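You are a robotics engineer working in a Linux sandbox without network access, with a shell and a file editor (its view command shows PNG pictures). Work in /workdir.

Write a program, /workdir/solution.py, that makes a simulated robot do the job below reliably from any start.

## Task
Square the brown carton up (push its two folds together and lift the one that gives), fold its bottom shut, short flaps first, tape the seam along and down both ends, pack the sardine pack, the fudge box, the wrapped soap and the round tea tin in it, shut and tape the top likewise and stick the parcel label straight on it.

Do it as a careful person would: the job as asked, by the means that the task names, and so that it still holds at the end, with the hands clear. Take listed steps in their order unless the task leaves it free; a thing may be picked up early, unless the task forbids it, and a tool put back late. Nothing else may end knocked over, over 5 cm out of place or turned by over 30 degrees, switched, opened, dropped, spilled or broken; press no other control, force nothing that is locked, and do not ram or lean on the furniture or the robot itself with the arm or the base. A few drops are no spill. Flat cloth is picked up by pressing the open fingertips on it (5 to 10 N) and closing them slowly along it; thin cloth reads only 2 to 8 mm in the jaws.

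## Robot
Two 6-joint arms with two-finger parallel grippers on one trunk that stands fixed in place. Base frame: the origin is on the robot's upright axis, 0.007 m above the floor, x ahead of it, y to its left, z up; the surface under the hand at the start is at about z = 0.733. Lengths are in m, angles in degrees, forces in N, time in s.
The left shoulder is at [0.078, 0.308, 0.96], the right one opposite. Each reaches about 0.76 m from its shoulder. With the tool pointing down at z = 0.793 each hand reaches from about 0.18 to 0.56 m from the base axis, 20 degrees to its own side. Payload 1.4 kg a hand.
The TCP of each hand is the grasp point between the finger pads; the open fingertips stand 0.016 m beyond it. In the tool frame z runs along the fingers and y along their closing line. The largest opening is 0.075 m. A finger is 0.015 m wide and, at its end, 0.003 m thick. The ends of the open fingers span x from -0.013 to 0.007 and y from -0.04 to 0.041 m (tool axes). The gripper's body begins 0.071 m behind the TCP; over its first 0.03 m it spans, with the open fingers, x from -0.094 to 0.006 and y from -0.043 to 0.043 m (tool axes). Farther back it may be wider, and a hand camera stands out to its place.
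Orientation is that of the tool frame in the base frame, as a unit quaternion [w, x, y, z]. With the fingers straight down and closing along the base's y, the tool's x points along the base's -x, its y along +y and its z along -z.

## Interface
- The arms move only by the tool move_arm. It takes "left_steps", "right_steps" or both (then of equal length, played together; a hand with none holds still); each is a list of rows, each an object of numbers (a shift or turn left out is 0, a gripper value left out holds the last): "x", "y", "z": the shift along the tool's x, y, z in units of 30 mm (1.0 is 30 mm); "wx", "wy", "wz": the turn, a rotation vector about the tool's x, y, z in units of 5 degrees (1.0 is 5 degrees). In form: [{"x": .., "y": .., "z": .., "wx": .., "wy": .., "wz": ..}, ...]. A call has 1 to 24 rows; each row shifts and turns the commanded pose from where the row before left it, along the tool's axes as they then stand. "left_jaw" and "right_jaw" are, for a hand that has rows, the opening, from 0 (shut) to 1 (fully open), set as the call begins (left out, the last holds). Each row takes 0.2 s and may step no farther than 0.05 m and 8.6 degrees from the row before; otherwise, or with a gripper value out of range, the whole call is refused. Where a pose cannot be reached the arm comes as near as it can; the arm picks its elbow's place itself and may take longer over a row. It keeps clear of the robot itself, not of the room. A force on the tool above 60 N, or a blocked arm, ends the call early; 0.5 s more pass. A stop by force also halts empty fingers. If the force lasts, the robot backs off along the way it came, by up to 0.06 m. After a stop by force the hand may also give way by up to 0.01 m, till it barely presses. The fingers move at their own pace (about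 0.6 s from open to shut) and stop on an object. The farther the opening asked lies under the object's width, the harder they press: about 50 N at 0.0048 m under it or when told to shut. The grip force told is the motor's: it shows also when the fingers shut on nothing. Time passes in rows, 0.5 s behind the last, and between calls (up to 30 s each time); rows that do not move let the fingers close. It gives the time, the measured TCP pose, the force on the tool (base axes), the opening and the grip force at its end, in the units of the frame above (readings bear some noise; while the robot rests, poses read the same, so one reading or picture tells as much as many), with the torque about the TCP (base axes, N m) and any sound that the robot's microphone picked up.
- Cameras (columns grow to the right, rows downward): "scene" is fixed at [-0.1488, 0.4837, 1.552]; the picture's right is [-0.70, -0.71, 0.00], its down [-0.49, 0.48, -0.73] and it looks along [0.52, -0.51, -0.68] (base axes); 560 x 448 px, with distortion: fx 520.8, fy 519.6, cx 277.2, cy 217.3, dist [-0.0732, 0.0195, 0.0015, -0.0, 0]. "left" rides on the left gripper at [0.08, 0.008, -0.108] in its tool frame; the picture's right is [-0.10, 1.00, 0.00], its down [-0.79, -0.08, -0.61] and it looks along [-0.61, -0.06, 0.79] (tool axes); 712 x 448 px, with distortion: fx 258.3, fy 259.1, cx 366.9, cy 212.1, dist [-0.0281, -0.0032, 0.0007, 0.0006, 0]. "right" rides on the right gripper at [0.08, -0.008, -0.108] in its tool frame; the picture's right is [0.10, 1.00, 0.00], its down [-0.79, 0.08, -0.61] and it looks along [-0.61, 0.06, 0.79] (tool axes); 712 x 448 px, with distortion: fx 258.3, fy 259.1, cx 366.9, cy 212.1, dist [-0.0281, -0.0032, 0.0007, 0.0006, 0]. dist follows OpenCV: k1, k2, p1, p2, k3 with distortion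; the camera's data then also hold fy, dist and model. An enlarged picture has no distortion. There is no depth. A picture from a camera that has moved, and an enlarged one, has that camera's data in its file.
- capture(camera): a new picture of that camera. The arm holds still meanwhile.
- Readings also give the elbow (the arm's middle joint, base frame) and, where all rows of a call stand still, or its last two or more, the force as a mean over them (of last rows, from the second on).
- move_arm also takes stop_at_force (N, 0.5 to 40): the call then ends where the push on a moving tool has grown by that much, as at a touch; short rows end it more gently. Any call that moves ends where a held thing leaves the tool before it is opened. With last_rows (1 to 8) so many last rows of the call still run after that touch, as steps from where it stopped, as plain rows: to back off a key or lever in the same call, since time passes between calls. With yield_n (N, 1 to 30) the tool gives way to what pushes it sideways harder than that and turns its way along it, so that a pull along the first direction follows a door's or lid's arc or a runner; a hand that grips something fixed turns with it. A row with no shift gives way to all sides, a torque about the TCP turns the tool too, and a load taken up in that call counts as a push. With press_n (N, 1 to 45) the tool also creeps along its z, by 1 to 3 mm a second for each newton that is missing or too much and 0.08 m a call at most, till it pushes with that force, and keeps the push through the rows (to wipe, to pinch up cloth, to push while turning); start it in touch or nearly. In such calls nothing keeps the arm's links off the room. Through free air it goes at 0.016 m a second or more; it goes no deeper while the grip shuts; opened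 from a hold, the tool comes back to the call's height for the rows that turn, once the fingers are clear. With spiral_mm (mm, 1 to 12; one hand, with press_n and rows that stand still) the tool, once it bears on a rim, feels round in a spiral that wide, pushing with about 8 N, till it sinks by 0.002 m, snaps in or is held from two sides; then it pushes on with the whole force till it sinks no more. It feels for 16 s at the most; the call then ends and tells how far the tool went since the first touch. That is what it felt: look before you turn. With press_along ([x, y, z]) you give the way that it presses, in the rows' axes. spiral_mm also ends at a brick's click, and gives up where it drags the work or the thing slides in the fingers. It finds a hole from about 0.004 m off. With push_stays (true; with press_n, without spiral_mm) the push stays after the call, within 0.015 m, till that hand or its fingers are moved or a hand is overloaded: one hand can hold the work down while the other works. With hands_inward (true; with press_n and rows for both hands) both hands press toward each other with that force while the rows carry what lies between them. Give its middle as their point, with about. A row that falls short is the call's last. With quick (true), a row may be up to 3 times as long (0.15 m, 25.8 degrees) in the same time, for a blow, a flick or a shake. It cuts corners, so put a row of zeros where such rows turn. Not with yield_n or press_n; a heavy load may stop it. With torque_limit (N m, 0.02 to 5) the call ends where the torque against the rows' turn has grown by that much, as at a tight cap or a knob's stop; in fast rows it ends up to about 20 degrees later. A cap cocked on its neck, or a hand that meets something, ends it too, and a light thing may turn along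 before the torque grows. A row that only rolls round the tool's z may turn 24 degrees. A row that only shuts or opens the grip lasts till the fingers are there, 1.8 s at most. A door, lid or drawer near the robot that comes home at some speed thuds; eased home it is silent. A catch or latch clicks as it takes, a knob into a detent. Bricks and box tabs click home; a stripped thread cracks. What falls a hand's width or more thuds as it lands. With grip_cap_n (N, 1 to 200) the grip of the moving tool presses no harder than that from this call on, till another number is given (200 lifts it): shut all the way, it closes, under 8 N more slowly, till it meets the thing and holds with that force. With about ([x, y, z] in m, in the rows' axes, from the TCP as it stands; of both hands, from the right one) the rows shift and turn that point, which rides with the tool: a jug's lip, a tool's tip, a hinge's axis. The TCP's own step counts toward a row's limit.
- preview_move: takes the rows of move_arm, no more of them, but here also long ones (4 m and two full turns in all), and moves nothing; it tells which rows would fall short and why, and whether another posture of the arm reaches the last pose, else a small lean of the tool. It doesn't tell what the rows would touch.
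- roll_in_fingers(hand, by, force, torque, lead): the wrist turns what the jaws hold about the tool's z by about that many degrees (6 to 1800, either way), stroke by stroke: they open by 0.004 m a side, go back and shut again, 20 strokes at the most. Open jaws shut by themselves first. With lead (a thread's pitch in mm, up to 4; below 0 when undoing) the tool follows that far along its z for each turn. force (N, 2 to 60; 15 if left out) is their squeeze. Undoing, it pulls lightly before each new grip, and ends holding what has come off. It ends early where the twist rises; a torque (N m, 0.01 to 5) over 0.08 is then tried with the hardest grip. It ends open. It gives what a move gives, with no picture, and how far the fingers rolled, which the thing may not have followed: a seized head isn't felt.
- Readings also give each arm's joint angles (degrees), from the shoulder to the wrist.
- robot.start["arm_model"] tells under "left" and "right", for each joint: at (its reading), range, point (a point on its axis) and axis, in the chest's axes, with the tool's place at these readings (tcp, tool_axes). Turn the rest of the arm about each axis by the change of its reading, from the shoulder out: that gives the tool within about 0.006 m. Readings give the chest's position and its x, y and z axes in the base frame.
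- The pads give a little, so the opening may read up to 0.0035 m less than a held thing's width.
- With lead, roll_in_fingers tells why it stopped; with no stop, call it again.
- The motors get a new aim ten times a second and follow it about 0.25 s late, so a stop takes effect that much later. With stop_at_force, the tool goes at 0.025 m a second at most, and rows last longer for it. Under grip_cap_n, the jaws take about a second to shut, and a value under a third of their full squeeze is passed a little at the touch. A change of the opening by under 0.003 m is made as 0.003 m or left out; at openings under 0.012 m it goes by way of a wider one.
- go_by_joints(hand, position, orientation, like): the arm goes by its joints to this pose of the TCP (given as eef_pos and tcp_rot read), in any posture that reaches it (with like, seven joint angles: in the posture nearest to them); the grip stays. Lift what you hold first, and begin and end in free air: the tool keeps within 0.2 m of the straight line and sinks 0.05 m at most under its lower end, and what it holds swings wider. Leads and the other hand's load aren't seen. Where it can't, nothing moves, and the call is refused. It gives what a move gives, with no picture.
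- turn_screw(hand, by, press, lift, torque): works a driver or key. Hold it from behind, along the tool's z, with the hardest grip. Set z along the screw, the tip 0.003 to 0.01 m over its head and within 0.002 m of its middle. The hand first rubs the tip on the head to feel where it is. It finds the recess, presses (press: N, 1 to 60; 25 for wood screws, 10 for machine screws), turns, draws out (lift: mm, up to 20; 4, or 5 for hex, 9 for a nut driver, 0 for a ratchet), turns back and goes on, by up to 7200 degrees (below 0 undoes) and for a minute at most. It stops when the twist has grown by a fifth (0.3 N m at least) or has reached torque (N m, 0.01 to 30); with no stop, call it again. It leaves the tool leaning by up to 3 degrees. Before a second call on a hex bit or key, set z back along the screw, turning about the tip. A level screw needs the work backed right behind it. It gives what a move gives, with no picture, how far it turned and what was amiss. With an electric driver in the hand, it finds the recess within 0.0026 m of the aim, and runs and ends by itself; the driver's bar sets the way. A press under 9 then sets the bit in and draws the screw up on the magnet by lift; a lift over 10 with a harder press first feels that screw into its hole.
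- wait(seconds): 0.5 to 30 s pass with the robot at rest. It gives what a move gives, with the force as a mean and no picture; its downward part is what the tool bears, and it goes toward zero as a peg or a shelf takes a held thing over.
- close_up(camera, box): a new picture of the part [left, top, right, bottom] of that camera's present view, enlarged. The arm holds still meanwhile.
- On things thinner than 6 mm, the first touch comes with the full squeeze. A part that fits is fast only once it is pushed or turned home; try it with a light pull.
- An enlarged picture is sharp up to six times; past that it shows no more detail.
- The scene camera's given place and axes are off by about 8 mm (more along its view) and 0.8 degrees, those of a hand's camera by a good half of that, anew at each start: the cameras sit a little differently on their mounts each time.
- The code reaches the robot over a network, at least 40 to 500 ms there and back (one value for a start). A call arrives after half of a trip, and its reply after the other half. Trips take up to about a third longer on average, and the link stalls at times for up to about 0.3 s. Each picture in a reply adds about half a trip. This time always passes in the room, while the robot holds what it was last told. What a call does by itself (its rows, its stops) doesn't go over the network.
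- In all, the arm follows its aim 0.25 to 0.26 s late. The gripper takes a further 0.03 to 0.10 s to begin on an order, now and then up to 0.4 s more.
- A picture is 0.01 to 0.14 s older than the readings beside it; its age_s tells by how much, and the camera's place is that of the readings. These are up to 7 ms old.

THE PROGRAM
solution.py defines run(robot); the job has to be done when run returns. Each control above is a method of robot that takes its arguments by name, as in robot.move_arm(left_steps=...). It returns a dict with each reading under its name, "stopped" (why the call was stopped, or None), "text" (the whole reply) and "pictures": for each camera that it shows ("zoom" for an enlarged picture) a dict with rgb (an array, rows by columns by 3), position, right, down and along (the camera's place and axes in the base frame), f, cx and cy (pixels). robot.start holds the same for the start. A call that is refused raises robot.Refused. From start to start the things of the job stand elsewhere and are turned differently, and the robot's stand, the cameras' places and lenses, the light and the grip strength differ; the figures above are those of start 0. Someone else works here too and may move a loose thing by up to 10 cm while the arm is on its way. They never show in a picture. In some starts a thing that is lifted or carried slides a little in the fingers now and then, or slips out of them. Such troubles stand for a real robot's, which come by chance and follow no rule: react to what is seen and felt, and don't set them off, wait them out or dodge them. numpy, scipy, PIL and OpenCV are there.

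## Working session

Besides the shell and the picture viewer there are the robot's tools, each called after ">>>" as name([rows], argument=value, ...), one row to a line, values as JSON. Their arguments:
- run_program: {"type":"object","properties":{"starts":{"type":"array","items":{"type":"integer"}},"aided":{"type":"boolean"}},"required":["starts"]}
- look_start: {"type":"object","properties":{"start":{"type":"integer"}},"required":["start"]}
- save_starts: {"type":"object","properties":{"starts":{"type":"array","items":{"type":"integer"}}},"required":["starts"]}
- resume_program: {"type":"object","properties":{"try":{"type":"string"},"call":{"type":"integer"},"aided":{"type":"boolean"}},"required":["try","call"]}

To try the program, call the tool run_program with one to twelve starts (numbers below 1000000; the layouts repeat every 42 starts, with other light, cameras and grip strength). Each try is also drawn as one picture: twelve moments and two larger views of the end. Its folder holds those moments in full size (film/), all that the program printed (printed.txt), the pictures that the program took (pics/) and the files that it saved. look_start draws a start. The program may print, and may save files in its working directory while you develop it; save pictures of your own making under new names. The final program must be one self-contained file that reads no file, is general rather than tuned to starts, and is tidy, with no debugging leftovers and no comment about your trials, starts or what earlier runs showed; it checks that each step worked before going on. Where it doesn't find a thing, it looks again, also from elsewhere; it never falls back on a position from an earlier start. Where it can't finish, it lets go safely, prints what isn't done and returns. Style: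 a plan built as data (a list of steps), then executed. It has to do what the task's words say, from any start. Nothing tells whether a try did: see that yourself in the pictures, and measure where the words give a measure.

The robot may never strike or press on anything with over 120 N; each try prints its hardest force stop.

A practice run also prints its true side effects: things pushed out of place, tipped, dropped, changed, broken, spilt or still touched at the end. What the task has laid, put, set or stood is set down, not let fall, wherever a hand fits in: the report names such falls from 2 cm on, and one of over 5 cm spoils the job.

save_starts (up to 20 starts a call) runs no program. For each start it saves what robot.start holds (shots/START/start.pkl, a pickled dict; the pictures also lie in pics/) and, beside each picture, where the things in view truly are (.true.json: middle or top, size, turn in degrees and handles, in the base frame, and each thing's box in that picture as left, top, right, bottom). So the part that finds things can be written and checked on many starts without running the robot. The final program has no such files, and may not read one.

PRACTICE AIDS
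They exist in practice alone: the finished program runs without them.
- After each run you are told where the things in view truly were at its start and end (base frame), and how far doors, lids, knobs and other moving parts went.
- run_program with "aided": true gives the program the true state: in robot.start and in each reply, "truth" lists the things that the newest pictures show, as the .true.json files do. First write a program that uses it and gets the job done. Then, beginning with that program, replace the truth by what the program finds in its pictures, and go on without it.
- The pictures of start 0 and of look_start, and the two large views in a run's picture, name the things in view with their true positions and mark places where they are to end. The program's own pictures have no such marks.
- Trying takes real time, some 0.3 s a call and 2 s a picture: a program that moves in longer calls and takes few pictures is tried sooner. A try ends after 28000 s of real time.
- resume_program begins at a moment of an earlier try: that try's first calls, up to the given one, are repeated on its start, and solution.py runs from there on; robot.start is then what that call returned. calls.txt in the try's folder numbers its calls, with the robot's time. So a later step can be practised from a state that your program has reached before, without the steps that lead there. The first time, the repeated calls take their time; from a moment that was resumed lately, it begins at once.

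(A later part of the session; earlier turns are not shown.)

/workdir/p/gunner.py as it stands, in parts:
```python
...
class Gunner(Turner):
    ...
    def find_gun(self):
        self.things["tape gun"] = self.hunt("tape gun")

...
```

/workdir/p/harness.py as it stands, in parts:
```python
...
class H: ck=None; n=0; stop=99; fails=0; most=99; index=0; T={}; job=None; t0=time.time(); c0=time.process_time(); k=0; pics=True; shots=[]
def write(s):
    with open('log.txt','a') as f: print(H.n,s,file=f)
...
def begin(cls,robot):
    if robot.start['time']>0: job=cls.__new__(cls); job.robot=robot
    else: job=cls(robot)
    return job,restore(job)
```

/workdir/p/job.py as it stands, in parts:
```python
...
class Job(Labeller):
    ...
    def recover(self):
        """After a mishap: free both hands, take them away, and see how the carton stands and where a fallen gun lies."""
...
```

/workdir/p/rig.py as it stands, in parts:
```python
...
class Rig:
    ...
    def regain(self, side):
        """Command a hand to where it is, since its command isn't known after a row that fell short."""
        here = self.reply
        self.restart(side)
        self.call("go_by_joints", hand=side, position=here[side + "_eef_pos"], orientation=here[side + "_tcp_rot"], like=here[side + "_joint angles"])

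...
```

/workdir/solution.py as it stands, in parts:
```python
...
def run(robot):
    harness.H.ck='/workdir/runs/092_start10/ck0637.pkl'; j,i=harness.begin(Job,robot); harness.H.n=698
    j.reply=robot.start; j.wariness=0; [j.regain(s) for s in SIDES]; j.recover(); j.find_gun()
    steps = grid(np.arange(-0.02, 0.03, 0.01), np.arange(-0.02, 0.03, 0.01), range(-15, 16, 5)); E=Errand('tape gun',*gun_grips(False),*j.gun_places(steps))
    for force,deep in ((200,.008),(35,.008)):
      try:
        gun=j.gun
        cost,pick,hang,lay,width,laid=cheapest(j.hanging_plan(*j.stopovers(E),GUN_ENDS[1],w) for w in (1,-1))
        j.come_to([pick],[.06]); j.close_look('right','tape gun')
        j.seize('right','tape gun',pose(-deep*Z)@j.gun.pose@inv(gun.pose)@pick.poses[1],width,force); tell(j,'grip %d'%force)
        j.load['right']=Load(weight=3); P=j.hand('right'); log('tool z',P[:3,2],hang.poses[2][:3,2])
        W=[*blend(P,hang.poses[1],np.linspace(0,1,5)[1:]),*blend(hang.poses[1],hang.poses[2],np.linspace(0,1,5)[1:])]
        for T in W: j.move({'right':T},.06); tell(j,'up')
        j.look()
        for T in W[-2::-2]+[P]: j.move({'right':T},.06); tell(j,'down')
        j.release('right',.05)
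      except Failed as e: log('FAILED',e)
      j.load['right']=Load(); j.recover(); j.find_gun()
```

```bash
cd /workdir; cat runs/102_start10/calls.txt | head -40 | cut -c1-170; echo; head -30 runs/102_start10/log.txt | cut -c1-220; cat p/harness.py | head -90
```

```text
1 4.1 s move_arm
2 9.6 s move_arm
3 10.4 s move_arm
4 10.5 s capture
5 10.8 s capture
6 10.9 s capture
7 13.5 s close_up
8 15.6 s move_arm
9 15.7 s capture
10 18.5 s move_arm
11 18.6 s capture
12 20.5 s move_arm
13 20.7 s capture
14 23.1 s move_arm
15 23.3 s capture
16 28.9 s move_arm
17 30.2 s move_arm
18 30.4 s capture
19 32.5 s move_arm
20 32.6 s capture
21 36.4 s move_arm
22 36.6 s capture
23 39.4 s move_arm
24 39.5 s capture
25 44.7 s move_arm
26 46.9 s move_arm
27 47.0 s capture
28 49.8 s move_arm
29 50.0 s capture
30 54.2 s move_arm
31 54.3 s capture
32 56.5 s move_arm
33 56.6 s capture
34 61.6 s move_arm
35 61.8 s capture
36 64.8 s move_arm
37 64.9 s capture
38 69.7 s move_arm
39 69.8 s capture
40 73.0 s move_arm

710 begin 19:02:15 (/workdir/runs/096_start10/ck0710.pkl 206)
722   seen carton 0.55/0.55 439 [387 -164 139] yaw 126 roll 180 pitch 0 c 89 top [2 1 -0 -1] bot [90 90 90 90] ERR [2 -4 2] -0.7 [1 2 1 -1 -2 1 49 1 37]
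725   seen tape gun 0.66/0.66 130 [557 -470 29] 118 ERR [-137 151 0] 117 []
725 STEP 9  | sim 1058 wall 815 cpu 3
728   seen sardine pack 0.65/0.71 97 [396 124 13] 78 ERR [1 -2 -2] -0.7 [-0.04]
728   seen tea tin 0.54/0.72 61 [230 39 20] 150 ERR [1 8 -1] 0 [-0.03]
728    gun is off by 74 180
728    hang 0.026 ((r 0.7) (r 0.6) (r 0.6)) [555 -466 776] [475 -443 1.07e+03] [323 -358 1.07e+03 536 -562 776]
733   seen tape gun 0.54/0.54 201 [553 -476 29] 118 ERR [-80 -49 2] -2.6 []
738    gripped tape gun 24 26 9.7
739   call move_arm stopped in row 11 (right hand): the held thing left the tool; the commanded pose is now the measured one ()
739      strain right:(206 15) 29
739 FAILED return_gun stopped in row 11 (right hand): the held thing left the tool; the commanded pose is now the measured one (return_gun:137 move_gun:105 hang_gun:87 move:182 play:159)
742     at failure TRUE [385 -160 137] yaw 127 roll 180 pitch 0 c 88 top [0 0 1 1] bot [89 41 89 53]
754   seen carton 0.64/0.64 396 [389 -161 139] yaw 126 roll 180 pitch 0 c 89 top [2 2 -0 -2] bot [90 90 90 90] ERR [4 -1 2] -0.9 [1 2 1 -1 -3 1 49 1 37]
757   seen tape gun 0.71/0.71 124 [510 -506 29] 125 ERR [-76 -59 2] -2.5 []
760    gun is off by 32 180
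760    hang 0.026 ((r 0.7) (r 0.4) (r 0.6)) [508 -502 777] [473 -456 1.07e+03] [323 -358 1.07e+03 536 -562 776]
765   seen tape gun 0.56/0.56 192 [511 -505 30] 126 ERR [-76 -58 2] -2.5 []
770    gripped tape gun 24 26 12.1
771   call move_arm stopped in row 7 (right hand): the held thing left the tool; the commanded pose is now the measured one ()
771      strain right:(216 18) 28
771 FAILED return_gun stopped in row 7 (right hand): the held thing left the tool; the commanded pose is now the measured one (return_gun:137 move_gun:105 hang_gun:87 move:182 play:159)
774     at failure TRUE [385 -160 137] yaw 127 roll 180 pitch 0 c 88 top [0 0 1 1] bot [89 41 89 53]
786   seen carton 0.64/0.64 393 [388 -160 139] yaw 126 roll 180 pitch 0 c 89 top [2 2 -0 -2] bot [90 90 90 90] ERR [3 -1 2] -0.8 [1 2 2 -1 -3 1 49 1 37]
789   seen tape gun 0.69/0.69 111 [519 -516 29] 120 ERR [-81 -53 1] -3.7 []
792    gun is off by 35 180
792    hang 0.026 ((r 0.7) (r 0.5) (r 0.6)) [517 -512 776] [436 -492 1.07e+03] [323 -358 1.07e+03 536 -562 776]
796   seen tape gun 0.56/0.56 187 [516 -522 29] 121 ERR [-79 -52 2] -2.2 []
800   call move_arm stopped in row 10 (right hand): the held thing left the tool; the commanded pose is now the measured one ()
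"""development harness: logging, truth comparison, overlays, checkpoints for resume"""
import os,glob,pickle,time,json,traceback
import trace_dev
from models import *
from PIL import Image
TRUE={'tape gun':'blue tape gun','tea tin':'round tea tin','feeder':'parcel label','label':'parcel label','leaflet':'carton leaflet'}
class H: ck=None; n=0; stop=99; fails=0; most=99; index=0; T={}; job=None; t0=time.time(); c0=time.process_time(); k=0; pics=True; shots=[]
def write(s):
    with open('log.txt','a') as f: print(H.n,s,file=f)
def note(r):
    for t in r.get('truth',[]): H.T[t['name'].replace('brown carton ','')]=dict(t,n=H.n)
def on_call(rig,name,r):
    H.n+=1; note(r)
    if 'left_eef_pos' in r and name not in('capture','close_up'):
        with open('read.txt','a') as f: print(H.n,*[f"{s[0]} {np.round(1000*np.array(r[s+'_eef_pos'])).astype(int).tolist()} q {np.round(np.delete(r[s+'_joint angles'],2)).astype(int).tolist()} F {np.round(r[s+'_contact_force']).astype(int).tolist()} w {1000*r[s+'_grip_width']:.1f} {r[s+'_gripper_force']:.0f}".replace(',','') for s in SIDES],file=f)
    ex=[l[:150] for l in r['text'].split('\n') if l and not l.startswith(('time','stops so far','stopped in','left_','right_','chest','taken','heard')) and 'joints allow' not in l and 'times; it has' not in l]
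    snd=[l[7:] for l in r['text'].split('\n') if l.startswith('heard')]
    if snd and 'rip' not in snd[0] and 'snap' not in snd[0]: log('  HEARD',snd)
    if (ex and name!='close_up') or r['stopped']: log('  call',name,r['stopped'],ex)
    for k,p in r.get('pictures',{}).items():
        with open(f'shot{H.n:03d}.pkl','wb') as f: pickle.dump(dict(pic=p,last={a:b for a,b in (r if 'left_eef_pos' in r else rig.reply).items() if a!='pictures'},T=H.T,trim=rig.trim),f)
def true_carton(T=None):
    T=T or H.T; ws=[(T[w+' wall']['n'],T[w+' wall']['now'] if w!='back' else 180-T[w+' wall']['now']) for w in ('left','right','back') if w+' wall' in T]
    if not ws: return None
    form=np.array([max(ws)[1]]+[T.get(f'{w} {e} flap',{'now':0})['now'] for w,e in HINGES[1:]]); A=[];B=[];n=[]
    for k,s in carton_plates(Thing(pose(),form)).items():
        name='brown carton' if k=='front' else k+' wall' if isinstance(k,str) else f'{k[0]} {k[1]} flap'
        if name in T: A.append(s.pose[:3,3]);B.append(T[name]['centre']);n.append(T[name]['n'])
    m=np.array(n)>=sorted(n)[-3]; A=np.array(A)[m];B=np.array(B)[m]
    R=Rotation.align_vectors(B-B.mean(0),A-A.mean(0))[0].as_matrix()
    return Thing(pose(B.mean(0)-R@A.mean(0),R),form)
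def true_thing(name):
    if name=='carton': return true_carton()
    t=H.T.get(TRUE.get(name,name))
    if t is None or name=='leaflet': return None
    T=pose(t['centre'],rot(Z,t['yaw']+90*(name in('feeder','label'))))
    return Thing(T@pose([.1405,-.0495,0]) if name=='tape gun' else T,[t['size'][0]/2/GOODS[name][1][0]] if name in GOODS else [])
def say_carton(c): B=c.pose; return (mm(B[:3,3]-[0,0,H.job.table]),'yaw',round(heading(B[:3,0])),'roll',round(math.degrees(math.atan2(B[2,1],B[2,2]))),'pitch',round(math.degrees(math.asin(B[2,0]))),'c',round(c.form[0]),'top',np.round(c.form[1:5]),'bot',np.round(c.form[5:]))
def truth(tag='',name='carton'):
    t=true_thing(name)
    if t is None: return log('   ',tag) if tag else None
    log('   ',tag,'TRUE',*(say_carton(t) if name=='carton' else (name,mm(t.pose[:3,3]-[0,0,H.job.table]),round(heading(t.pose[:3,0])),'tilt',H.T[TRUE.get(name,name)].get('tilt'))))
def draw(view,eye,solids):
    img=view.rgb.copy(); img[view.clear<0.5]=img[view.clear<0.5]*[1,1,0.8]+[0,0,35]
    P,o,w,inner=outline(view,eye,solids,TRUNK[:1],0.008)
    for (u,v),i in zip(view.project(P,eye),inner): cv2.circle(img,(int(u*16),int(v*16)),12,(255,255,0) if i else (0,255,0),-1,cv2.LINE_AA,4)
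    return img,len(P)
def on_fit(name,views,eyes,solids,score):
    if not H.pics: return
    I=[draw(v,e,solids) for v,e in zip(views,eyes)]
    if len(I)>3: I=sorted(I,key=lambda i:-i[1])[:3]
    h=max(i[0].shape[0] for i in I); img=np.hstack([np.pad(i[0],((0,h-i[0].shape[0]),(0,0),(0,0))) for i in I]); H.k+=1
    cv2.putText(img,f'{H.n} {name} {score:.2f}',(5,25),0,0.8,(255,255,255),2); Image.fromarray(img).save(f'o{H.n:03d}_{H.k:03d}_{name.replace(" ","")}.jpg',quality=90)
def on_seen(job,name,views,seen):
    on_fit(name,views,seen.fit.eyes,shape(name,seen.thing),seen.score); t=true_thing(name); s=seen.thing; e=()
    if t is not None:
        dy=wrap(heading(s.pose[:3,0])-heading(t.pose[:3,0]),180 if name in GOODS else 360)*(name!='tea tin')
        e=('ERR',mm(s.pose[:3,3]-t.pose[:3,3]),round(dy,1),np.round(np.array(s.form)-(t.form if name!='label' else 0),2 if name in GOODS else 0))
    log('  seen',name,'%.2f/%.2f'%(seen.score,seen.fit.match),seen.fit.count,*(say_carton(s) if name=='carton' else (mm(s.pose[:3,3]-[0,0,job.table]),round(heading(s.pose[:3,0])))),*e)
def on_held(name,thing):
    t=H.T.get(TRUE.get(name,name))
    if t is None or H.n-t['n']>3: return ''
    if name!='tape gun': return 'ERR',mm(thing.pose[:3,3]-t['centre'])
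    G=thing.pose; e=apply(G,[-.1405,.0495,0])-t['centre']; e2=apply(G,[-.234,.0326,0])-t.get('handles',[[0,0,0]])[0]
    return 'ERR',mm(e),'roller',mm(2.5*e-1.5*e2)
def key(r): return np.r_[r['time'],r['left_joint angles'],r['right_joint angles']]
def checkpoint(job,index,label=''):
    d={k:v for k,v in job.__dict__.items() if k!='robot'}; d['reply']={k:v for k,v in job.reply.items() if k!='pictures'}
    with open(f'ck{H.n:04d}.pkl','wb') as f: pickle.dump(key(job.reply),f); pickle.dump((d,index,H.n,H.T),f)
    log('STEP',index,label,'| sim',round(job.reply['time']),'wall',round(time.time()-H.t0),'cpu',round(time.process_time()-H.c0)); return index>=H.stop
def on_failed(job,n,label,failure):
    log('FAILED',label,failure if type(failure).__name__=='Failed' else 'CRASH '+repr(failure),[f'{f.name}:{f.lineno}' for f in traceback.extract_tb(failure.__traceback__)[1:]]); H.fails+=1
    job.look(); truth('at failure'); return H.fails>=H.most
def restore(job):
    H.job=job; trace_dev.hooks.update(log=write,call=on_call,fit=on_fit,seen=on_seen,truth=truth,held=on_held,checkpoint=checkpoint,failed=on_failed,start=lambda:H.index); r=job.robot.start; index=0; name=''
    if r['time']>0:
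        fs=sorted(glob.glob('/workdir/runs/*_'+os.getcwd().split('_')[-1]+'/ck????.pkl'))[::-1]
        fs=[H.ck] if H.ck else fs
        e=[np.abs(pickle.load(open(f,'rb'))-key(r)).sum() for f in fs]; name=fs[int(np.argmin(e))],min(e)
        with open(name[0],'rb') as f: pickle.load(f); d,index,H.n,H.T=pickle.load(f)
        job.__dict__.update(dict(dict(shut=set(),packed={}),**d))
    note(r); log('begin',time.strftime('%X'),name); H.index=index; return index
def begin(cls,robot):
    if robot.start['time']>0: job=cls.__new__(cls); job.robot=robot
    else: job=cls(robot)
    return job,restore(job)
```

```bash
cd /workdir; sed -n '675,715p' runs/102_start10/calls.txt | tr '\n' ';'; echo; ls ckbak; cat mk.sh; cat mk2.sh; grep -n "" runs/102_start10/read.txt | head -20 | cut -c1-220
```

```text
675 1021.9 s capture;676 1022.2 s close_up;677 1022.6 s capture;678 1022.8 s capture;679 1023.0 s close_up;680 1030.5 s move_arm;681 1033.0 s move_arm;682 1035.7 s wait;683 1036.9 s move_arm;684 1038.6 s move_arm;685 1039.8 s move_arm;686 1041.3 s move_arm;687 1043.0 s move_arm;688 1048.6 s move_arm;689 1051.2 s move_arm;690 1052.4 s move_arm;691 1052.5 s capture;692 1052.8 s capture;693 1053.0 s close_up;694 1057.9 s move_arm;695 1058.0 s capture;696 1058.4 s capture;697 1059.2 s capture;698 1059.4 s capture;699 1059.7 s capture;700 1067.6 s move_arm;701 1068.5 s move_arm;702 1069.3 s move_arm;703 1069.5 s capture;704 1069.7 s close_up;705 1071.2 s move_arm;706 1072.1 s move_arm;707 1073.8 s move_arm;708 1076.5 s move_arm;709 1079.2 s move_arm;710 1082.6 s move_arm;711 1082.8 s capture;712 1083.0 s capture;713 1083.2 s capture;714 1086.0 s wait;715 1086.8 s move_arm;
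ck0045.pkl
ck0177.pkl
ck0180.pkl
ck0214.pkl
ck0279.pkl
ck0315.pkl
ck0325.pkl
ck0361.pkl
ck0372.pkl
ck0406.pkl
ck0408.pkl
ck0444.pkl
ck0490.pkl
ck0523.pkl
ck0545.pkl
ck0609.pkl
ck0615.pkl
ck0668.pkl
ck0687.pkl
ck0710.pkl
ck0725.pkl
ck0751.pkl
ck0801.pkl
ck0847.pkl
ck0924.pkl
ck1012.pkl
ck1018.pkl
ck1065.pkl
ck1100.pkl
ck1184.pkl
ck1215.pkl
ck1354.pkl
ck1394.pkl
ck1415.pkl
ck1454.pkl
ck1530.pkl
#!/bin/bash
# mk.sh [stop index] [most failures] : write the dev stub as solution.py (modules are frozen in a snapshot so that p/ may be edited during a run)
S=/workdir/snap/$(date +%s); mkdir -p $S; cp /workdir/p/*.py $S
cat > /workdir/solution.py <<F
import os; os.environ['OPENBLAS_NUM_THREADS']='1'
import sys; sys.path.insert(0,'$S')
from job import *
import harness
def run(robot):
    harness.H.stop,harness.H.most=${1:-99},${2:-99}
    j,i=harness.begin(Job,robot)
    try: log('LEFT',[s.what for s in j.carry_out(PLAN)][:1])
    except Exception: log('CRASH',harness.traceback.format_exc()[-900:])
F
#!/bin/bash
# like mk.sh, but for a resume right after a stop in which the gun fell
./mk.sh $1 $2
python3 - <<'E'
s=open('/workdir/solution.py').read()
s=s.replace("    j,i=","    harness.H.ck='/workdir/runs/092_start10/ck0637.pkl'; j,i=")
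s=s.replace("    try:","""    if np.abs(harness.key(j.reply)-harness.key(robot.start)).sum()>1:
        harness.H.n=681; j.reply=robot.start; j.restart(*SIDES); j.wariness=0; g=gun_grips(True)[0][2]; j.hold('right','tape gun',Thing(inv(GUN_HOLD@g)),g); j.recover(); harness.H.index-=1; harness.checkpoint(j,harness.H.index)
    try:""")
open('/workdir/solution.py','w').write(s)
E
1:711 l [360 84 1099] q [9 2 106 51 29 99] F [0 0 -1] w 0.0 44 r [559 -392 1127] q [-27 26 64 37 26 -26] F [0 -1 0] w 0.0 44
2:712 l [360 84 1099] q [9 2 106 51 29 99] F [1 0 0] w 0.0 44 r [559 -393 1127] q [-27 26 64 37 26 -26] F [-1 2 -1] w 0.0 44
3:713 l [360 84 1099] q [9 2 106 51 29 99] F [0 -1 0] w 0.0 44 r [533 -362 1172] q [-25 19 63 42 28 -23] F [0 0 -5] w 0.0 44
4:714 l [360 84 1099] q [9 2 106 51 29 99] F [0 0 -1] w 0.0 44 r [531 -362 1173] q [-25 19 63 42 28 -22] F [0 -1 -4] w 0.0 44
5:715 l [360 84 1148] q [9 2 94 62 29 98] F [-6 -2 -5] w 0.0 45 r [531 -362 1173] q [-25 19 63 42 28 -22] F [0 -1 -4] w 0.0 44
6:716 l [429 79 1097] q [8 24 81 69 25 97] F [-10 -4 -3] w 0.0 44 r [531 -362 1173] q [-25 19 63 43 28 -22] F [0 0 -5] w 0.0 44
7:717 l [429 79 1098] q [8 24 80 69 25 97] F [-11 -4 -3] w 0.0 44 r [339 -389 1037] q [-52 4 118 67 26 66] F [2 -5 -1] w 0.0 45
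8:718 l [429 79 1098] q [8 24 80 69 25 97] F [-10 -3 -4] w 0.0 45 r [286 -370 990] q [-63 -3 140 76 25 102] F [2 -4 0] w 0.0 45
9:719 l [430 78 1100] q [8 23 80 69 25 97] F [-7 -1 -4] w 0.0 44 r [286 -370 990] q [-63 -3 140 76 25 103] F [2 -4 0] w 0.0 45
10:723 l [302 75 984] q [41 6 96 67 100 69] F [7 -4 3] w 0.0 44 r [286 -370 990] q [-63 -3 140 76 25 103] F [1 -4 0] w 0.0 44
11:729 l [303 76 984] q [41 6 96 67 100 69] F [5 -3 2] w 0.0 45 r [550 -456 860] q [-15 43 74 39 109 46] F [-11 2 0] w 60.5 0
12:730 l [303 76 984] q [41 6 96 67 100 69] F [6 -4 3] w 0.0 45 r [552 -461 861] q [-15 43 74 39 110 45] F [-10 3 0] w 60.5 0
13:731 l [303 76 984] q [41 6 96 67 100 69] F [5 -4 3] w 0.0 44 r [552 -461 859] q [-15 44 74 39 110 46] F [-6 2 1] w 60.5 0
14:734 l [303 76 984] q [41 6 96 67 100 69] F [5 -3 2] w 0.0 44 r [551 -476 815] q [-17 48 77 31 108 44] F [2 1 3] w 60.5 0
15:735 l [303 76 984] q [41 6 96 67 100 69] F [6 -4 2] w 0.0 44 r [553 -477 816] q [-17 48 77 30 108 43] F [-2 1 2] w 60.5 0
16:736 l [303 76 984] q [41 6 96 67 100 69] F [5 -3 2] w 0.0 45 r [552 -477 781] q [-17 51 80 24 109 44] F [2 1 3] w 60.5 0
17:737 l [303 76 984] q [41 6 96 67 100 69] F [5 -3 2] w 0.0 44 r [549 -477 778] q [-17 51 80 25 109 43] F [-8 3 2] w 24.1 10
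18:738 l [303 76 984] q [41 6 96 67 100 69] F [6 -3 2] w 0.0 44 r [550 -476 778] q [-17 51 80 25 109 44] F [-5 2 2] w 24.1 10
19:739 l [303 76 984] q [41 6 96 67 100 69] F [1 0 0] w 0.0 44 r [543 -470 903] q [-17 36 78 37 107 38] F [0 0 -1] w 0.4 0
20:743 l [303 76 984] q [41 6 96 67 100 69] F [0 -1 0] w 0.0 44 r [543 -470 903] q [-17 36 78 37 107 38] F [0 -1 0] w 0.4 0
```

```bash
cd /workdir; python3 - <<'E'
s=open('solution.py').read()
s=s.replace("harness.H.ck='/workdir/runs/092_start10/ck0637.pkl'; j,i=harness.begin(Job,robot); harness.H.n=698","harness.H.ck='/workdir/ckbak/ck0725.pkl'; j,i=harness.begin(Job,robot)")
s=s.replace("    j.reply=robot.start; j.wariness=0; [j.regain(s) for s in SIDES]; j.recover(); j.find_gun()\n","")
open('solution.py','w').write(s)
E
cat solution.py | sed -n 7,10p
```

```text
    log(tag,'w',mm(j.opening('right')),j.reply['right_gripper_force'],'z',mm(j.point('right')[2]-j.table),'tilt',t['tilt'],'foot',mm(t['foot_top_z'][0]-j.table),'centre in hand',mm(apply(H,c)),'r',mm(np.linalg.norm(apply(H,c)-[0,0,.008])),'handle',mm(apply(H,h)),'F',j.effort('right').round())
def run(robot):
    harness.H.ck='/workdir/ckbak/ck0725.pkl'; j,i=harness.begin(Job,robot)
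    steps = grid(np.arange(-0.02, 0.03, 0.01), np.arange(-0.02, 0.03, 0.01), range(-15, 16, 5)); E=Errand('tape gun',*gun_grips(False),*j.gun_places(steps))
```

>>> resume_program(try="102_start10", call=696, aided=true)

```text
start 10: the program ran to its end; ended at 1148 s after 59 calls; force stops 0; side effects: none; picture: runs/106_start10/film.png
truly, at the start (base frame, m): brown carton middle [0.467, -0.163, 0.742], turned -55.0 degrees; sardine pack middle [0.395, 0.126, 0.755], turned 79.0 degrees; brown carton inside top [0.43, -0.188, 0.829], turned -55.0 degrees; fudge box middle [0.271, 0.103, 0.758], turned 62.0 degrees; wrapped soap middle [0.321, 0.257, 0.755], turned 180.0 degrees; round tea tin middle [0.405, 0.012, 0.761], turned 96.0 degrees; parcel label middle [0.517, 0.122, 0.816], turned -54.0 degrees; brown carton left bottom flap middle [0.373, -0.186, 0.749], turned to 0.0 degrees (shut 90.0, open 0.0); brown carton front bottom flap middle [0.39, -0.217, 0.742], turned to 0.0 degrees (shut 90.0, open 0.0); brown carton left wall middle [0.447, -0.134, 0.749], turned to 2.0 degrees (shut 90.0, open 0.0); brown carton left top flap middle [0.52, -0.082, 0.749], turned to 0.0 degrees (shut 90.0, open 0.0); brown carton front top flap middle [0.544, -0.109, 0.742], turned to 0.0 degrees (shut 90.0, open 0.0); brown carton back bottom flap middle [0.488, -0.356, 0.752], turned to 0.0 degrees (shut 90.0, open 0.0); brown carton back wall middle [0.565, -0.302, 0.752], turned to 178.0 degrees (shut 90.0, open 0.0); brown carton right bottom flap middle [0.511, -0.382, 0.745], turned to -0.0 degrees (shut 90.0, open 0.0); brown carton back top flap middle [0.641, -0.248, 0.752], turned to 0.0 degrees (shut 90.0, open 0.0)
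truly, at the end (base frame, m): brown carton middle [0.199, -0.106, 0.872], turned -71.0 degrees; sardine pack middle [0.395, 0.126, 0.755], turned 79.0 degrees; fudge box middle [0.274, 0.111, 0.758], turned 59.0 degrees; wrapped soap middle [0.321, 0.257, 0.755], turned 180.0 degrees; round tea tin middle [0.203, 0.072, 0.761], turned 149.0 degrees; parcel label middle [0.517, 0.122, 0.816], turned -54.0 degrees; brown carton front bottom flap middle [0.225, -0.098, 0.956], turned to 42.6 degrees (shut 90.0, open 0.0); brown carton right bottom flap middle [0.305, -0.153, 0.924], turned to 86.8 degrees (shut 90.0, open 0.0); brown carton left wall middle [0.243, 0.037, 0.874], turned to 90.1 degrees (shut 90.0, open 0.0); brown carton left bottom flap middle [0.255, -0.004, 0.924], turned to 86.5 degrees (shut 90.0, open 0.0); brown carton right wall middle [0.321, -0.194, 0.875], turned to 90.1 degrees (shut 90.0, open 0.0); brown carton back bottom flap middle [0.337, -0.059, 0.962], turned to 36.2 degrees (shut 90.0, open 0.0); brown carton left top flap middle [0.246, 0.036, 0.785], turned to 1.5 degrees (shut 90.0, open 0.0); brown carton back wall middle [0.364, -0.051, 0.877], turned to 89.9 degrees (shut 90.0, open 0.0); brown carton right top flap middle [0.323, -0.193, 0.786], turned to 0.9 degrees (shut 90.0, open 0.0); brown carton front top flap middle [0.202, -0.106, 0.779], turned to -0.7 degrees (shut 90.0, open 0.0)
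truly, parts that move: brown carton left bottom flap turns from 90 (shut) to 0 (open) degrees: 0 at the start, 0 to 88.8 on the way, 86.5 at the end; brown carton front bottom flap turns from 90 (shut) to 0 (open) degrees: 0 at the start, 0 to 53.1 on the way, 42.6 at the end; brown carton left wall turns from 90 (shut) to 0 (open) degrees: 2 at the start, 2 to 90.1 on the way, 90.1 at the end; brown carton left top flap turns from 90 (shut) to 0 (open) degrees: 0 at the start, 0 to 1.5 on the way, 1.5 at the end; brown carton front top flap turns from 90 (shut) to 0 (open) degrees: 0 at the start, -0.7 to 0.9 on the way, -0.7 at the end; brown carton back bottom flap turns from 90 (shut) to 0 (open) degrees: 0 at the start, 0 to 41.5 on the way, 36.2 at the end; brown carton back wall turns from 90 (shut) to 0 (open) degrees: 178 at the start, 89.9 to 178 on the way, 89.9 at the end; brown carton right bottom flap turns from 90 (shut) to 0 (open) degrees: -0 at the start, -0 to 88.5 on the way, 86.8 at the end
```

```bash
cd /workdir; cut -c1-260 runs/106_start10/log.txt | head -60; cat runs/106_start10/printed.txt | tail; sed -n '690,700p' runs/106_start10/calls.txt | tr '\n' ';'
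```

```text
725 begin 19:20:28 (/workdir/ckbak/ck0725.pkl 24.2)
730   seen tape gun 0.00/0.00 181 [558 -474 29] 118 ERR [94 -151 0] 113 []
733   seen tape gun 0.75/0.75 147 [467 -324 29] 3 ERR [3 -1 0] -1.6 []
733 FAILED the right arm cannot go that way
745   seen carton 0.69/0.69 389 [283 -80 134] yaw 108 roll 178 pitch 0 c 90 top [3 1 2 0] bot [90 90 90 90] ERR [1 -2 -1] -0.5 [-0 1 0 1 -1 3 54 3 47]
748   seen tape gun 0.72/0.72 194 [466 -332 29] 3 ERR [2 -9 1] -2.3 []
753   seen tape gun 0.68/0.68 238 [467 -327 30] 3 ERR [3 -4 1] -1.6 []
760    gripped tape gun 24 26 35.1
761 grip 35 w 24 35.1 z 7 tilt 0 foot -0 centre in hand [144 48 -6] r 152 handle [236 28 -6] F [-0 -1 5]
761 tool z [-0.003 0.003 -1] [0.499 0.024 -0.866]
763 up w 24 34.9 z 28 tilt 6 foot -11 centre in hand [143 49 9] r 151 handle [236 30 16] F [-0 -1 13]
765 up w 24 34.3 z 75 tilt 20 foot -40 centre in hand [144 41 37] r 152 handle [232 16 60] F [-2 -1 12]
767 up w 24 34.4 z 118 tilt 31 foot -52 centre in hand [142 30 62] r 155 handle [223 -1 100] F [-1 -1 14]
769 up w 24 34.7 z 162 tilt 41 foot -54 centre in hand [138 15 83] r 157 handle [210 -26 128] F [-2 -1 14]
770   call move_arm stopped in row 3 (right hand): the held thing left the tool; the commanded pose is now the measured one ()
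770 FAILED stopped in row 3 (right hand): the held thing left the tool; the commanded pose is now the measured one
781   seen carton 0.66/0.66 455 [283 -82 137] yaw 108 roll 179 pitch 0 c 90 top [4 1 2 -0] bot [90 90 90 90] ERR [1 -3 2] -0.8 [-0 2 0 1 0 3 54 3 47]
784   seen tape gun 0.76/0.76 192 [449 -309 29] 26 ERR [3 -4 1] -1.3 []
690 1051.8 s move_arm;691 1051.9 s capture;692 1052.2 s capture;693 1052.4 s close_up;694 1057.2 s move_arm;695 1057.4 s capture;696 1057.8 s capture;697 1064.3 s move_arm;698 1065.2 s move_arm;699 1066.1 s move_arm;700 1066.2 s capture;
```

```bash
cd /workdir; sed -n '/^GOODS/,$p' p/models.py; cat t/gunflip.py
```

```text
GOODS = {"sardine pack": ("yellow", (0.052, 0.028, 0.0135), 4), "fudge box": ("purple", (0.05, 0.024, 0.018), 4),
         "wrapped soap": ("pink", (0.0385, 0.0245, 0.014), 4), "tea tin": ("green", (0.0255, 0.0255, 0.0195), 24)}

# The tape gun's frame: origin in the roller, x away from the handle, y towards the roll.
ROLL, HANDLE, GUN_MIDDLE, ROLLER = np.array([-0.1073, 0.0578, 0.002]), np.array([-0.23, 0.031, 0]), np.array([-0.115, 0.045, 0]), 0.013

# The label's frame: x from its free end towards the feeder's back. Its form is the angle by which it droops beyond the free end.
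LABEL, LABEL_CREASE, FEEDER_HEIGHT = (0.057, 0.038, 0.0003), -0.015 * X, 0.0745


def carton_plates(carton):
    """Walls and flaps, each with x along the crease, y outward and z away from the middle or the crease."""
    B, form = carton
    turns = rot(Z, np.array([-form[0], 0, 180 - form[0], 180]))
    along, across = (LENGTH - CARD) * X / 2, (WIDTH - CARD) * turns[2, :, 0] / 2
    walls = B @ pose(np.array([along, across, -along, -across]) + across - (WIDTH - CARD) * Y / 2, turns) @ pose(CARD / 2 * Y)
    halves, rims = np.tile([WIDTH - CARD, LENGTH - CARD], 2) / 2, np.tile([HEIGHT / 2 - 0.0035, HEIGHT / 2], 2)
    plates = {wall: Solid(W, (half, CARD / 2, rim), "card") for wall, W, half, rim in zip(WALLS, walls, halves, rims)}
    for (end, s), angles in zip(ENDS.items(), np.reshape(form[1:], (2, 4))):
        poses = walls @ np.diag([s, 1, s, 1]) @ pose(rims[:, None] * Z, rot(X, angles)) @ pose(FLAP / 2 * Z)
        plates.update({(wall, end): Solid(F, (half - 0.002, CARD / 2, FLAP / 2), "card") for wall, F, half in zip(WALLS, poses, halves)})
    return plates


def angle(carton, hinge):
    return carton.form[HINGES.index(hinge)]


def flap_angles(carton, walls, end):
    return np.array([angle(carton, (wall, end)) for wall in walls])


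def bent(carton, angles):
    """The carton with other angles at some hinges."""
    return carton._replace(form=np.array([angles.get(hinge, now) for hinge, now in zip(HINGES, carton.form)], float))


def shape(name, thing):
    """The solids that make up a thing."""
    if name == "carton":
        return list(carton_plates(thing).values())
    if name in GOODS:
        colour, half, sides = GOODS[name]
        return [Solid(thing.pose @ pose((thing.form[0] - 1) * half[2] * Z), np.multiply(half, thing.form[0]), colour, sides)]
    if name == "label":
        return [Solid(thing.pose @ pose(LABEL_CREASE, rot(Y, droop)) @ pose(half * X), (abs(half), *LABEL[1:]), "white")
                for half, droop in ((-0.021, 0), (0.036, thing.form[0]))]
    return moved(thing.pose, {
        "tape gun": [Solid(pose(ROLL), (0.053, 0.053, 0.024), "orange", 24), Solid(pose(ROLL), (0.0355, 0.0355, 0.026), "blue", 24),
                     Solid(pose([-0.125, 0.038, -0.0275]), (0.057, 0.032, 0.0015)), Solid(pose([-0.058, 0.028, -0.0275], rot(Z, -35)), (0.042, 0.016, 0.0015)),
                     Solid(pose(HANDLE), (0.0635, 0.011, 0.014), "blue"), Solid(pose([-0.022, 0.008, 0]), (0.035, 0.018, 0.027))],
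        "feeder": [Solid(pose(), LABEL, "white"), Solid(pose([0.0305, 0, -0.038]), (0.053, 0.059, 0.0365), "dark")],
        "leaflet": [Solid(turn(Y, 29.5) @ pose(0.152 * Z), (0.001, 0.212, 0.152), "white"),
                    Solid(turn(Y, 29.5) @ pose([0.045, 0, 0.14]), (0.04, 0.19, 0.13))]}[name])


def stances(name, table):
    """The ways in which a thing may lie on the table, at the base frame's axis."""
    if name == "carton":
        return [Thing(pose((table + (WIDTH + CARD) / 2) * Z, rot(X, 90)), np.array([2.0] + [0] * 8))]
    if name in GOODS:
        half = GOODS[name][1]
        return [Thing(pose((table + half[k]) * Z, R), np.ones(1)) for k, R in ((2, np.eye(3)), (1, rot(X, 90)), (0, rot(Y, 90)))]
    if name == "tape gun":
        return [Thing(pose((table + 0.029) * Z, rot(X, roll))) for roll in (0, 180)]
    return [Thing(pose((table + {"feeder": FEEDER_HEIGHT, "leaflet": -0.007}[name]) * Z))]


Sighting = namedtuple("Sighting", "thing score spread fit")


def refit(name, views, thing, blockers=(), shift=0.015, twist=6.0, lift=0.001, tilt=0.2, form=None, **options):
    """Fit a thing to the views, starting from where it is thought to be."""
    def placed(v):
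        return Thing(pose(thing.pose[:3, 3] + v[:3], expm(np.radians(v[3:6])) @ thing.pose[:3, :3]), v[6:])

    form = np.full(len(thing.form), 0.05) if form is None else form
    spacing = {"carton": 0.012, "leaflet": 0.025}.get(name, 0.006)
    result = fit(views, lambda v: shape(name, placed(v)), np.r_[np.zeros(6), thing.form],
                 np.r_[shift, shift, lift, tilt, tilt, twist, form], blockers, spacing, **options)
    found = placed(result.values)
    score = result.match * min(1, result.count / 30) * min(1, coverage(views, result.eyes, shape(name, found), blockers) / 0.7)
    return Sighting(found, score, result.spread, result)


def search(name, views, ways, area, blockers=(), **options):
    """The best sighting of a thing anywhere in the area."""
    yaws = np.arange(0, 180, 15) if name in GOODS else np.arange(-50, 51, 10) if name == "feeder" else np.arange(0, 360, 10)
    found = []
    for rank, way in enumerate(ways):
        for place in likely_places(views, shape(name, way), area, yaws, 2 if rank else 4):
            seen = refit(name, views, way._replace(pose=place @ way.pose), blockers, **{"twist": 10, **options})
            found.append((seen.score - 0.08 * (rank > 0), seen))
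    return max(found, key=lambda f: f[0])[1]


def search_leaflet(views, table, behind, blockers):
    """The best sighting of the leaflet's stand, which faces the robot from behind the given point."""
    way = stances("leaflet", table)[0].pose
    places = [pose([behind[0] + x, behind[1] + y, 0], rot(Z, yaw)) for x, y, yaw in grid((0.15, 0.23, 0.31, 0.39), (-0.1, 0, 0.1), (-16, 0, 16))]
    return max((refit("leaflet", views, Thing(place @ way), blockers, 0.05, 12, 0.004, spans=(45, 20, 10, 5)) for place in places),
               key=lambda seen: seen.score)
from dry import *
from job import *
import harness,shutil
I=[]
for run,ns,way in (('092_start10',(706,709,703),rot(X,180)),('104_start10',(696,701,704,724),rot(Y,-47)@rot(X,-90)),('103_start10',(690,),rot(Y,21)@rot(X,-90))):
    if run[0]=='1': shutil.copy('/workdir/runs/092_start10/ck0637.pkl',f'/workdir/runs/{run}/ck0637.pkl')
    views=[]
    for n in ns:
        j=replay(Job,run,n,2); views+=j.look()
    print(harness.H.T['blue tape gun'])
    best=None
    for R in (way,way@rot(Z,0)) if run[0]=='0' else (rot(Y,47)@rot(X,-90),rot(Y,-21)@rot(X,-90)):
        T=Thing(pose(R=R)); low=min(apply(s.pose,PRISMS[s.sides][1].reshape(-1,3)*s.half)[:,2].min() for s in shape('tape gun',T)[:2])
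        T=Thing(pose((j.table-low)*Z,R))
        seen=search('tape gun',views[:2],[T],BENCH,j.blockers('tape gun')); print(' way',seen.score)
        if best is None or seen.score>best.score: best=seen
    seen=refit('tape gun',views[:6],best.thing,j.blockers('tape gun'),tilt=6,lift=.006); G=seen.thing.pose; L=inv(ground(G,j.table))@G
    print(run,seen.score,mm(L[:3,3]),Rotation.from_matrix(L[:3,:3]).as_euler('xyz',degrees=True).round(1))
    I+=[draw(views[1],seen.fit.eyes[1],shape('tape gun',seen.thing))[200:,250:]]
sheet(I,3,1.8)
```

```bash
cd /workdir; cat p/handler.py; sed -n '/def hunt/,$p' p/survey.py
```

```text
from survey import *

# ---------------------------------------------------------------- keeping track of the things, picking and placing

FAIR, DOABLE = 3.0, 9.0
GUN_WEIGHT = 5.0


def ground(T, table):
    """The level frame on the table under a pose, with x along its heading."""
    return pose([*T[:2, 3], table], rot(Z, heading(T[:3, 0])))


def lying(carton):
    return bool(abs(carton.pose[2, 2]) < 0.7)


def resting(carton, table):
    """The carton, let down or raised till it touches the table."""
    return carton._replace(pose=pose((table - corners(shape("carton", carton))[:, 2].min()) * Z) @ carton.pose)


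def astray(name, one, other):
    """How far a thing in one state sticks out of where it is in the other."""
    first, second = (shape(name, thing) for thing in (one, other))
    points = np.concatenate([corners([s]) if s.sides == 4 else apply(s.pose, np.r_[np.eye(3), -np.eye(3)] * s.half) for s in first])
    return np.min([distance(points, solid) for solid in second], 0).max()


def cheapest_of(first_costs, plan, most=120):
    """Make plans in the order of their first costs for as long as that may pay. Gives the least sum of costs and its plan."""
    best = np.inf, None
    for n in np.argsort(first_costs)[:most]:
        if first_costs[n] + 0.5 < best[0]:
            cost, made = plan(n)
            best = cheapest([best, (first_costs[n] + cost, made)])
    return best


class Handler(Surveyor):
    """Keeps track of the things, which may be moved meanwhile, and of what the hands hold."""

    def __init__(self, robot):
        super().__init__(robot)
        self.shut, self.packed = set(), {}

    @property
    def carton(self):
        return self.things["carton"]

    def find_near(self, name, views):
        """The best sighting of a loose thing where it was, or else round about."""
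        thing, blockers = self.things[name], self.blockers(name)
        seen = refit(name, views, thing, blockers, form=np.full(len(thing.form), 0.02))
        if seen.score < 0.45:
            area = np.repeat(thing.pose[:2, 3], 2) + [-0.16, 0.16, -0.16, 0.16]
            ways = [way._replace(form=thing.form) for way in stances(name, self.table)]
            seen = max(seen, search(name, views, ways, area, blockers, lift=0.003, form=np.full(len(thing.form), 0.02)), key=lambda s: s.score + 0.08 * (s is seen))
        return seen

    def review(self):
        """Look over the bench, and note which of the loose things have been moved."""
        names = (self.things.keys() & self.home.keys()) - {"carton", "leaflet", *self.packed}
        views = self.look() if names else []
        for name in names:
            seen = self.find_near(name, views)
            if seen.score > 0.45 and astray(name, seen.thing, self.things[name]) > 0.012:
                peek("seen", self, name, views, seen)  #D
                self.things[name] = seen.thing

    def hold(self, side, name, thing, grip):
        """From now on the thing, given in the tool's frame, rides with the hand."""
        self.things.pop(name, None)
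        weight, middle = (GUN_WEIGHT, apply(thing.pose, GUN_MIDDLE)) if name == "tape gun" else (0.8 * (name in GOODS), TIP)
        self.load[side] = Load(balls_round(shape(name, thing), pose()), weight, middle, TIP, name, thing, grip)

    def check_held(self, side):
        """See that the hand still has its thing, and how that sits in the jaws by now."""
        load, hand = self.load[side], self.hand(side)
        if self.opening(side) < 0.012:
            raise Failed(f"the {load.name} slipped out of the jaws")

        def slid(v, frame=hand):
            return load.thing._replace(pose=frame @ nudge(v) @ load.thing.pose)

        views = self.look(around=corners(shape(load.name, slid(np.zeros(6)))))
        result = fit(views, lambda v: shape(load.name, slid(v)), np.zeros(6), [0.006, 0.002, 0.006, 0.02, 0.15, 0.02], self.blockers(load.name), 0.006)
        peek("fit", load.name, views, result.eyes, shape(load.name, slid(result.values)), result.match)  #D
        log("   held", load.name, result.match, result.count, mm(result.values[:3]), np.degrees(result.values[3:]).round(), peek("held", load.name, slid(result.values)))  #D
        if result.match > 0.4:
            self.hold(side, load.name, slid(result.values, pose()), load.grip @ inv(nudge(result.values)))

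    def unload(self, side):
        load = self.load[side]
        if load.name:
            self.things[load.name] = load.thing._replace(pose=self.hand(side) @ load.thing.pose)
        self.load[side] = Load()

    def release(self, side, opening):
        """Let go, and open wider if the thing has turned and is wedged in the jaws."""
        self.unload(side)
        self.ease(side)
        for wider in (0, 0.007, 0.014):
            self.grip(side, opening + wider)
            log("   released", mm(self.opening(side)), self.reply[side + "_gripper_force"]) if wider or self.reply[side + "_gripper_force"] > 0.8 else None  #D
            if self.reply[side + "_gripper_force"] < 1.5:
                break

    def make_way(self, choice, solids=()):
        """Take the other hand away if it is near where this one is to go, or where these solids will be."""
        other, Q = OTHER[choice.side], self.arms[choice.side].inverse(choice.poses)[0]
        passed = np.vstack([self.arms[choice.side].balls(Q, HAND_ENDS)[0].reshape(-1, 3), *[corners([solid]) for solid in solids]])
        if self.nearness(other, self.joints(other), passed) < 0.2:
            self.lookout(other, choice.poses[-1][:3, 3], 0.5, 0.42, passed)

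    def fit_carton(self, views, guess, play):
        """Fit the carton, and try other angles for each flap that doesn't show clearly where it should."""
        options = dict(blockers=self.blockers("carton"), lift=0.002, tilt=1.0)
        seen = refit("carton", views, guess, form=play, **options)
        for n, hinge in enumerate(HINGES[1:], 1):
            if play[n] > 5 and seen.fit.proof[3 + n] < 28 and seen.score > SEEN:
                others = [refit("carton", views, bent(seen.thing, {hinge: a}), shift=0.003, twist=1, form=np.where(np.arange(9) == n, 15, 2),
                                spans=(20, 8, 4), **options) for a in range(0, 97, 24)]
                seen = max([seen] + others, key=lambda s: s.fit.proof.sum() + 7 * (s is seen))
        return seen

    def watch(self, *guesses, free=SIDES):
        """Look at the carton, and take the best fit from these guesses of its state. The free hands may move to see more."""
        guesses = guesses or [self.carton]
        middle = guesses[0].pose[:3, 3]
        plays = [0.2 if end in self.shut else 4 * 2 ** (up * guesses[0].pose[2, 2]) for end, up in ENDS.items()]
        play = np.r_[1 if self.shut else 8, np.repeat(plays, 4)]
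        for attempt in range(3):
            for side in free if attempt else ():
                self.lookout(side, middle, 0.3 + 0.12 * attempt, 0.3 - 0.1 * attempt)
            views = self.look(around=None if attempt else middle + 1.2 * (corners(shape("carton", guesses[0])) - middle))
            found = [self.fit_carton(views, guess, play) for guess in guesses]
            for guess in guesses if max(seen.score for seen in found) < 0.55 else ():
                way = guess._replace(pose=inv(ground(guess.pose, 0)) @ guess.pose)
                yaws = heading(guess.pose[:3, 0]) + np.arange(-80, 81, 10)
                for place in likely_places(views, shape("carton", way), np.repeat(middle[:2], 2) + [-0.2, 0.2, -0.2, 0.2], yaws, 3):
                    found.append(self.fit_carton(views, way._replace(pose=place @ way.pose), play))
            seen = max(found, key=lambda s: s.score + 0.03 * (s is found[0]))
            peek("seen", self, "carton", views, seen)  #D
            if seen.score > 0.5 - 0.05 * attempt:
                self.things["carton"] = seen.thing
                return seen.thing
        raise Failed("the carton is not as it should be")

    def find_carton(self):
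        """Find the carton, on whichever face it has come to rest and however far it is open."""
        stiff = flap_angles(self.carton, SHORT, "bottom").min() > 60
        ways = grid([90], (0, 90, 180, 270)) if stiff else grid((2, 25, 50, 75, 100), (90, 180))
        guesses = [bent(self.carton, {"corner": corner})._replace(pose=ground(self.carton.pose, 0) @ turn(X, roll)) for corner, roll in ways]
        return self.watch(*[resting(guess, self.table) for guess in [self.carton] + guesses])

    def check_still(self, carton, within=0.012):
        """With the hands about to touch it: see that the carton is where it was."""
        far, turned = gap(self.watch(carton, free=()).pose, carton.pose)
        if far > within or turned > 5:
            raise Failed("the carton was moved")

    def step_back(self, *sides):
        for side in sides or SIDES:
            self.lookout(side, self.carton.pose[:3, 3])

    def crowding(self, places, solids, others, room, overhang):
        """What it costs to move solids by each of these poses: for nearness to the others and to the rim of the free table."""
        balls = balls_round(solids, pose())
        centres = carry(places, balls)
        near = np.min([(distance(centres, solid) - balls[:, 3]).min(-1) for solid in others], 0)
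        outward = unit(np.roll(self.free, -1, 0) - self.free)[:, ::-1] * [1, -1]
        beyond = (centres[..., :2] @ outward.T - (outward * self.free).sum(1)).max((-1, -2))
        return 6 * np.maximum(0, 1 - near / room) ** 2 + 20 * (near < 0) + 5 * (near < room / 4) + (np.maximum(0, beyond) / overhang) ** 2

    def come_to(self, choices, openings=(0.0, 0.0), most=DOABLE):
        """Take each hand through free air to the first pose of its choice, and settle it there."""
        for choice in choices:
            if choice.cost > most:
                raise Failed(f"the {choice.side} hand lacks reach or room")
        for choice, opening in zip(choices, openings):
            self.go(choice.side, choice.poses[0], opening)
        self.creep({choice.side: choice.poses[0] for choice in choices}, tries=2)
    def hunt(self, name):
        """Look for a thing all over the bench, from one place after another."""
        for y in (0.1, -0.6, -0.25, 0.35):
            side = SIDES[y < 0]
            self.lookout(side, np.array([0.42, y, self.table]), 0.4, -1)
            views = self.look((side, "scene"))
            seen = search(name, views, stances(name, self.table), BENCH, self.blockers(name))
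            peek("seen", self, name, views, seen)  #D
            if seen.score > SEEN:
                return seen.thing
        raise Failed(f"the {name} is nowhere in sight")
```

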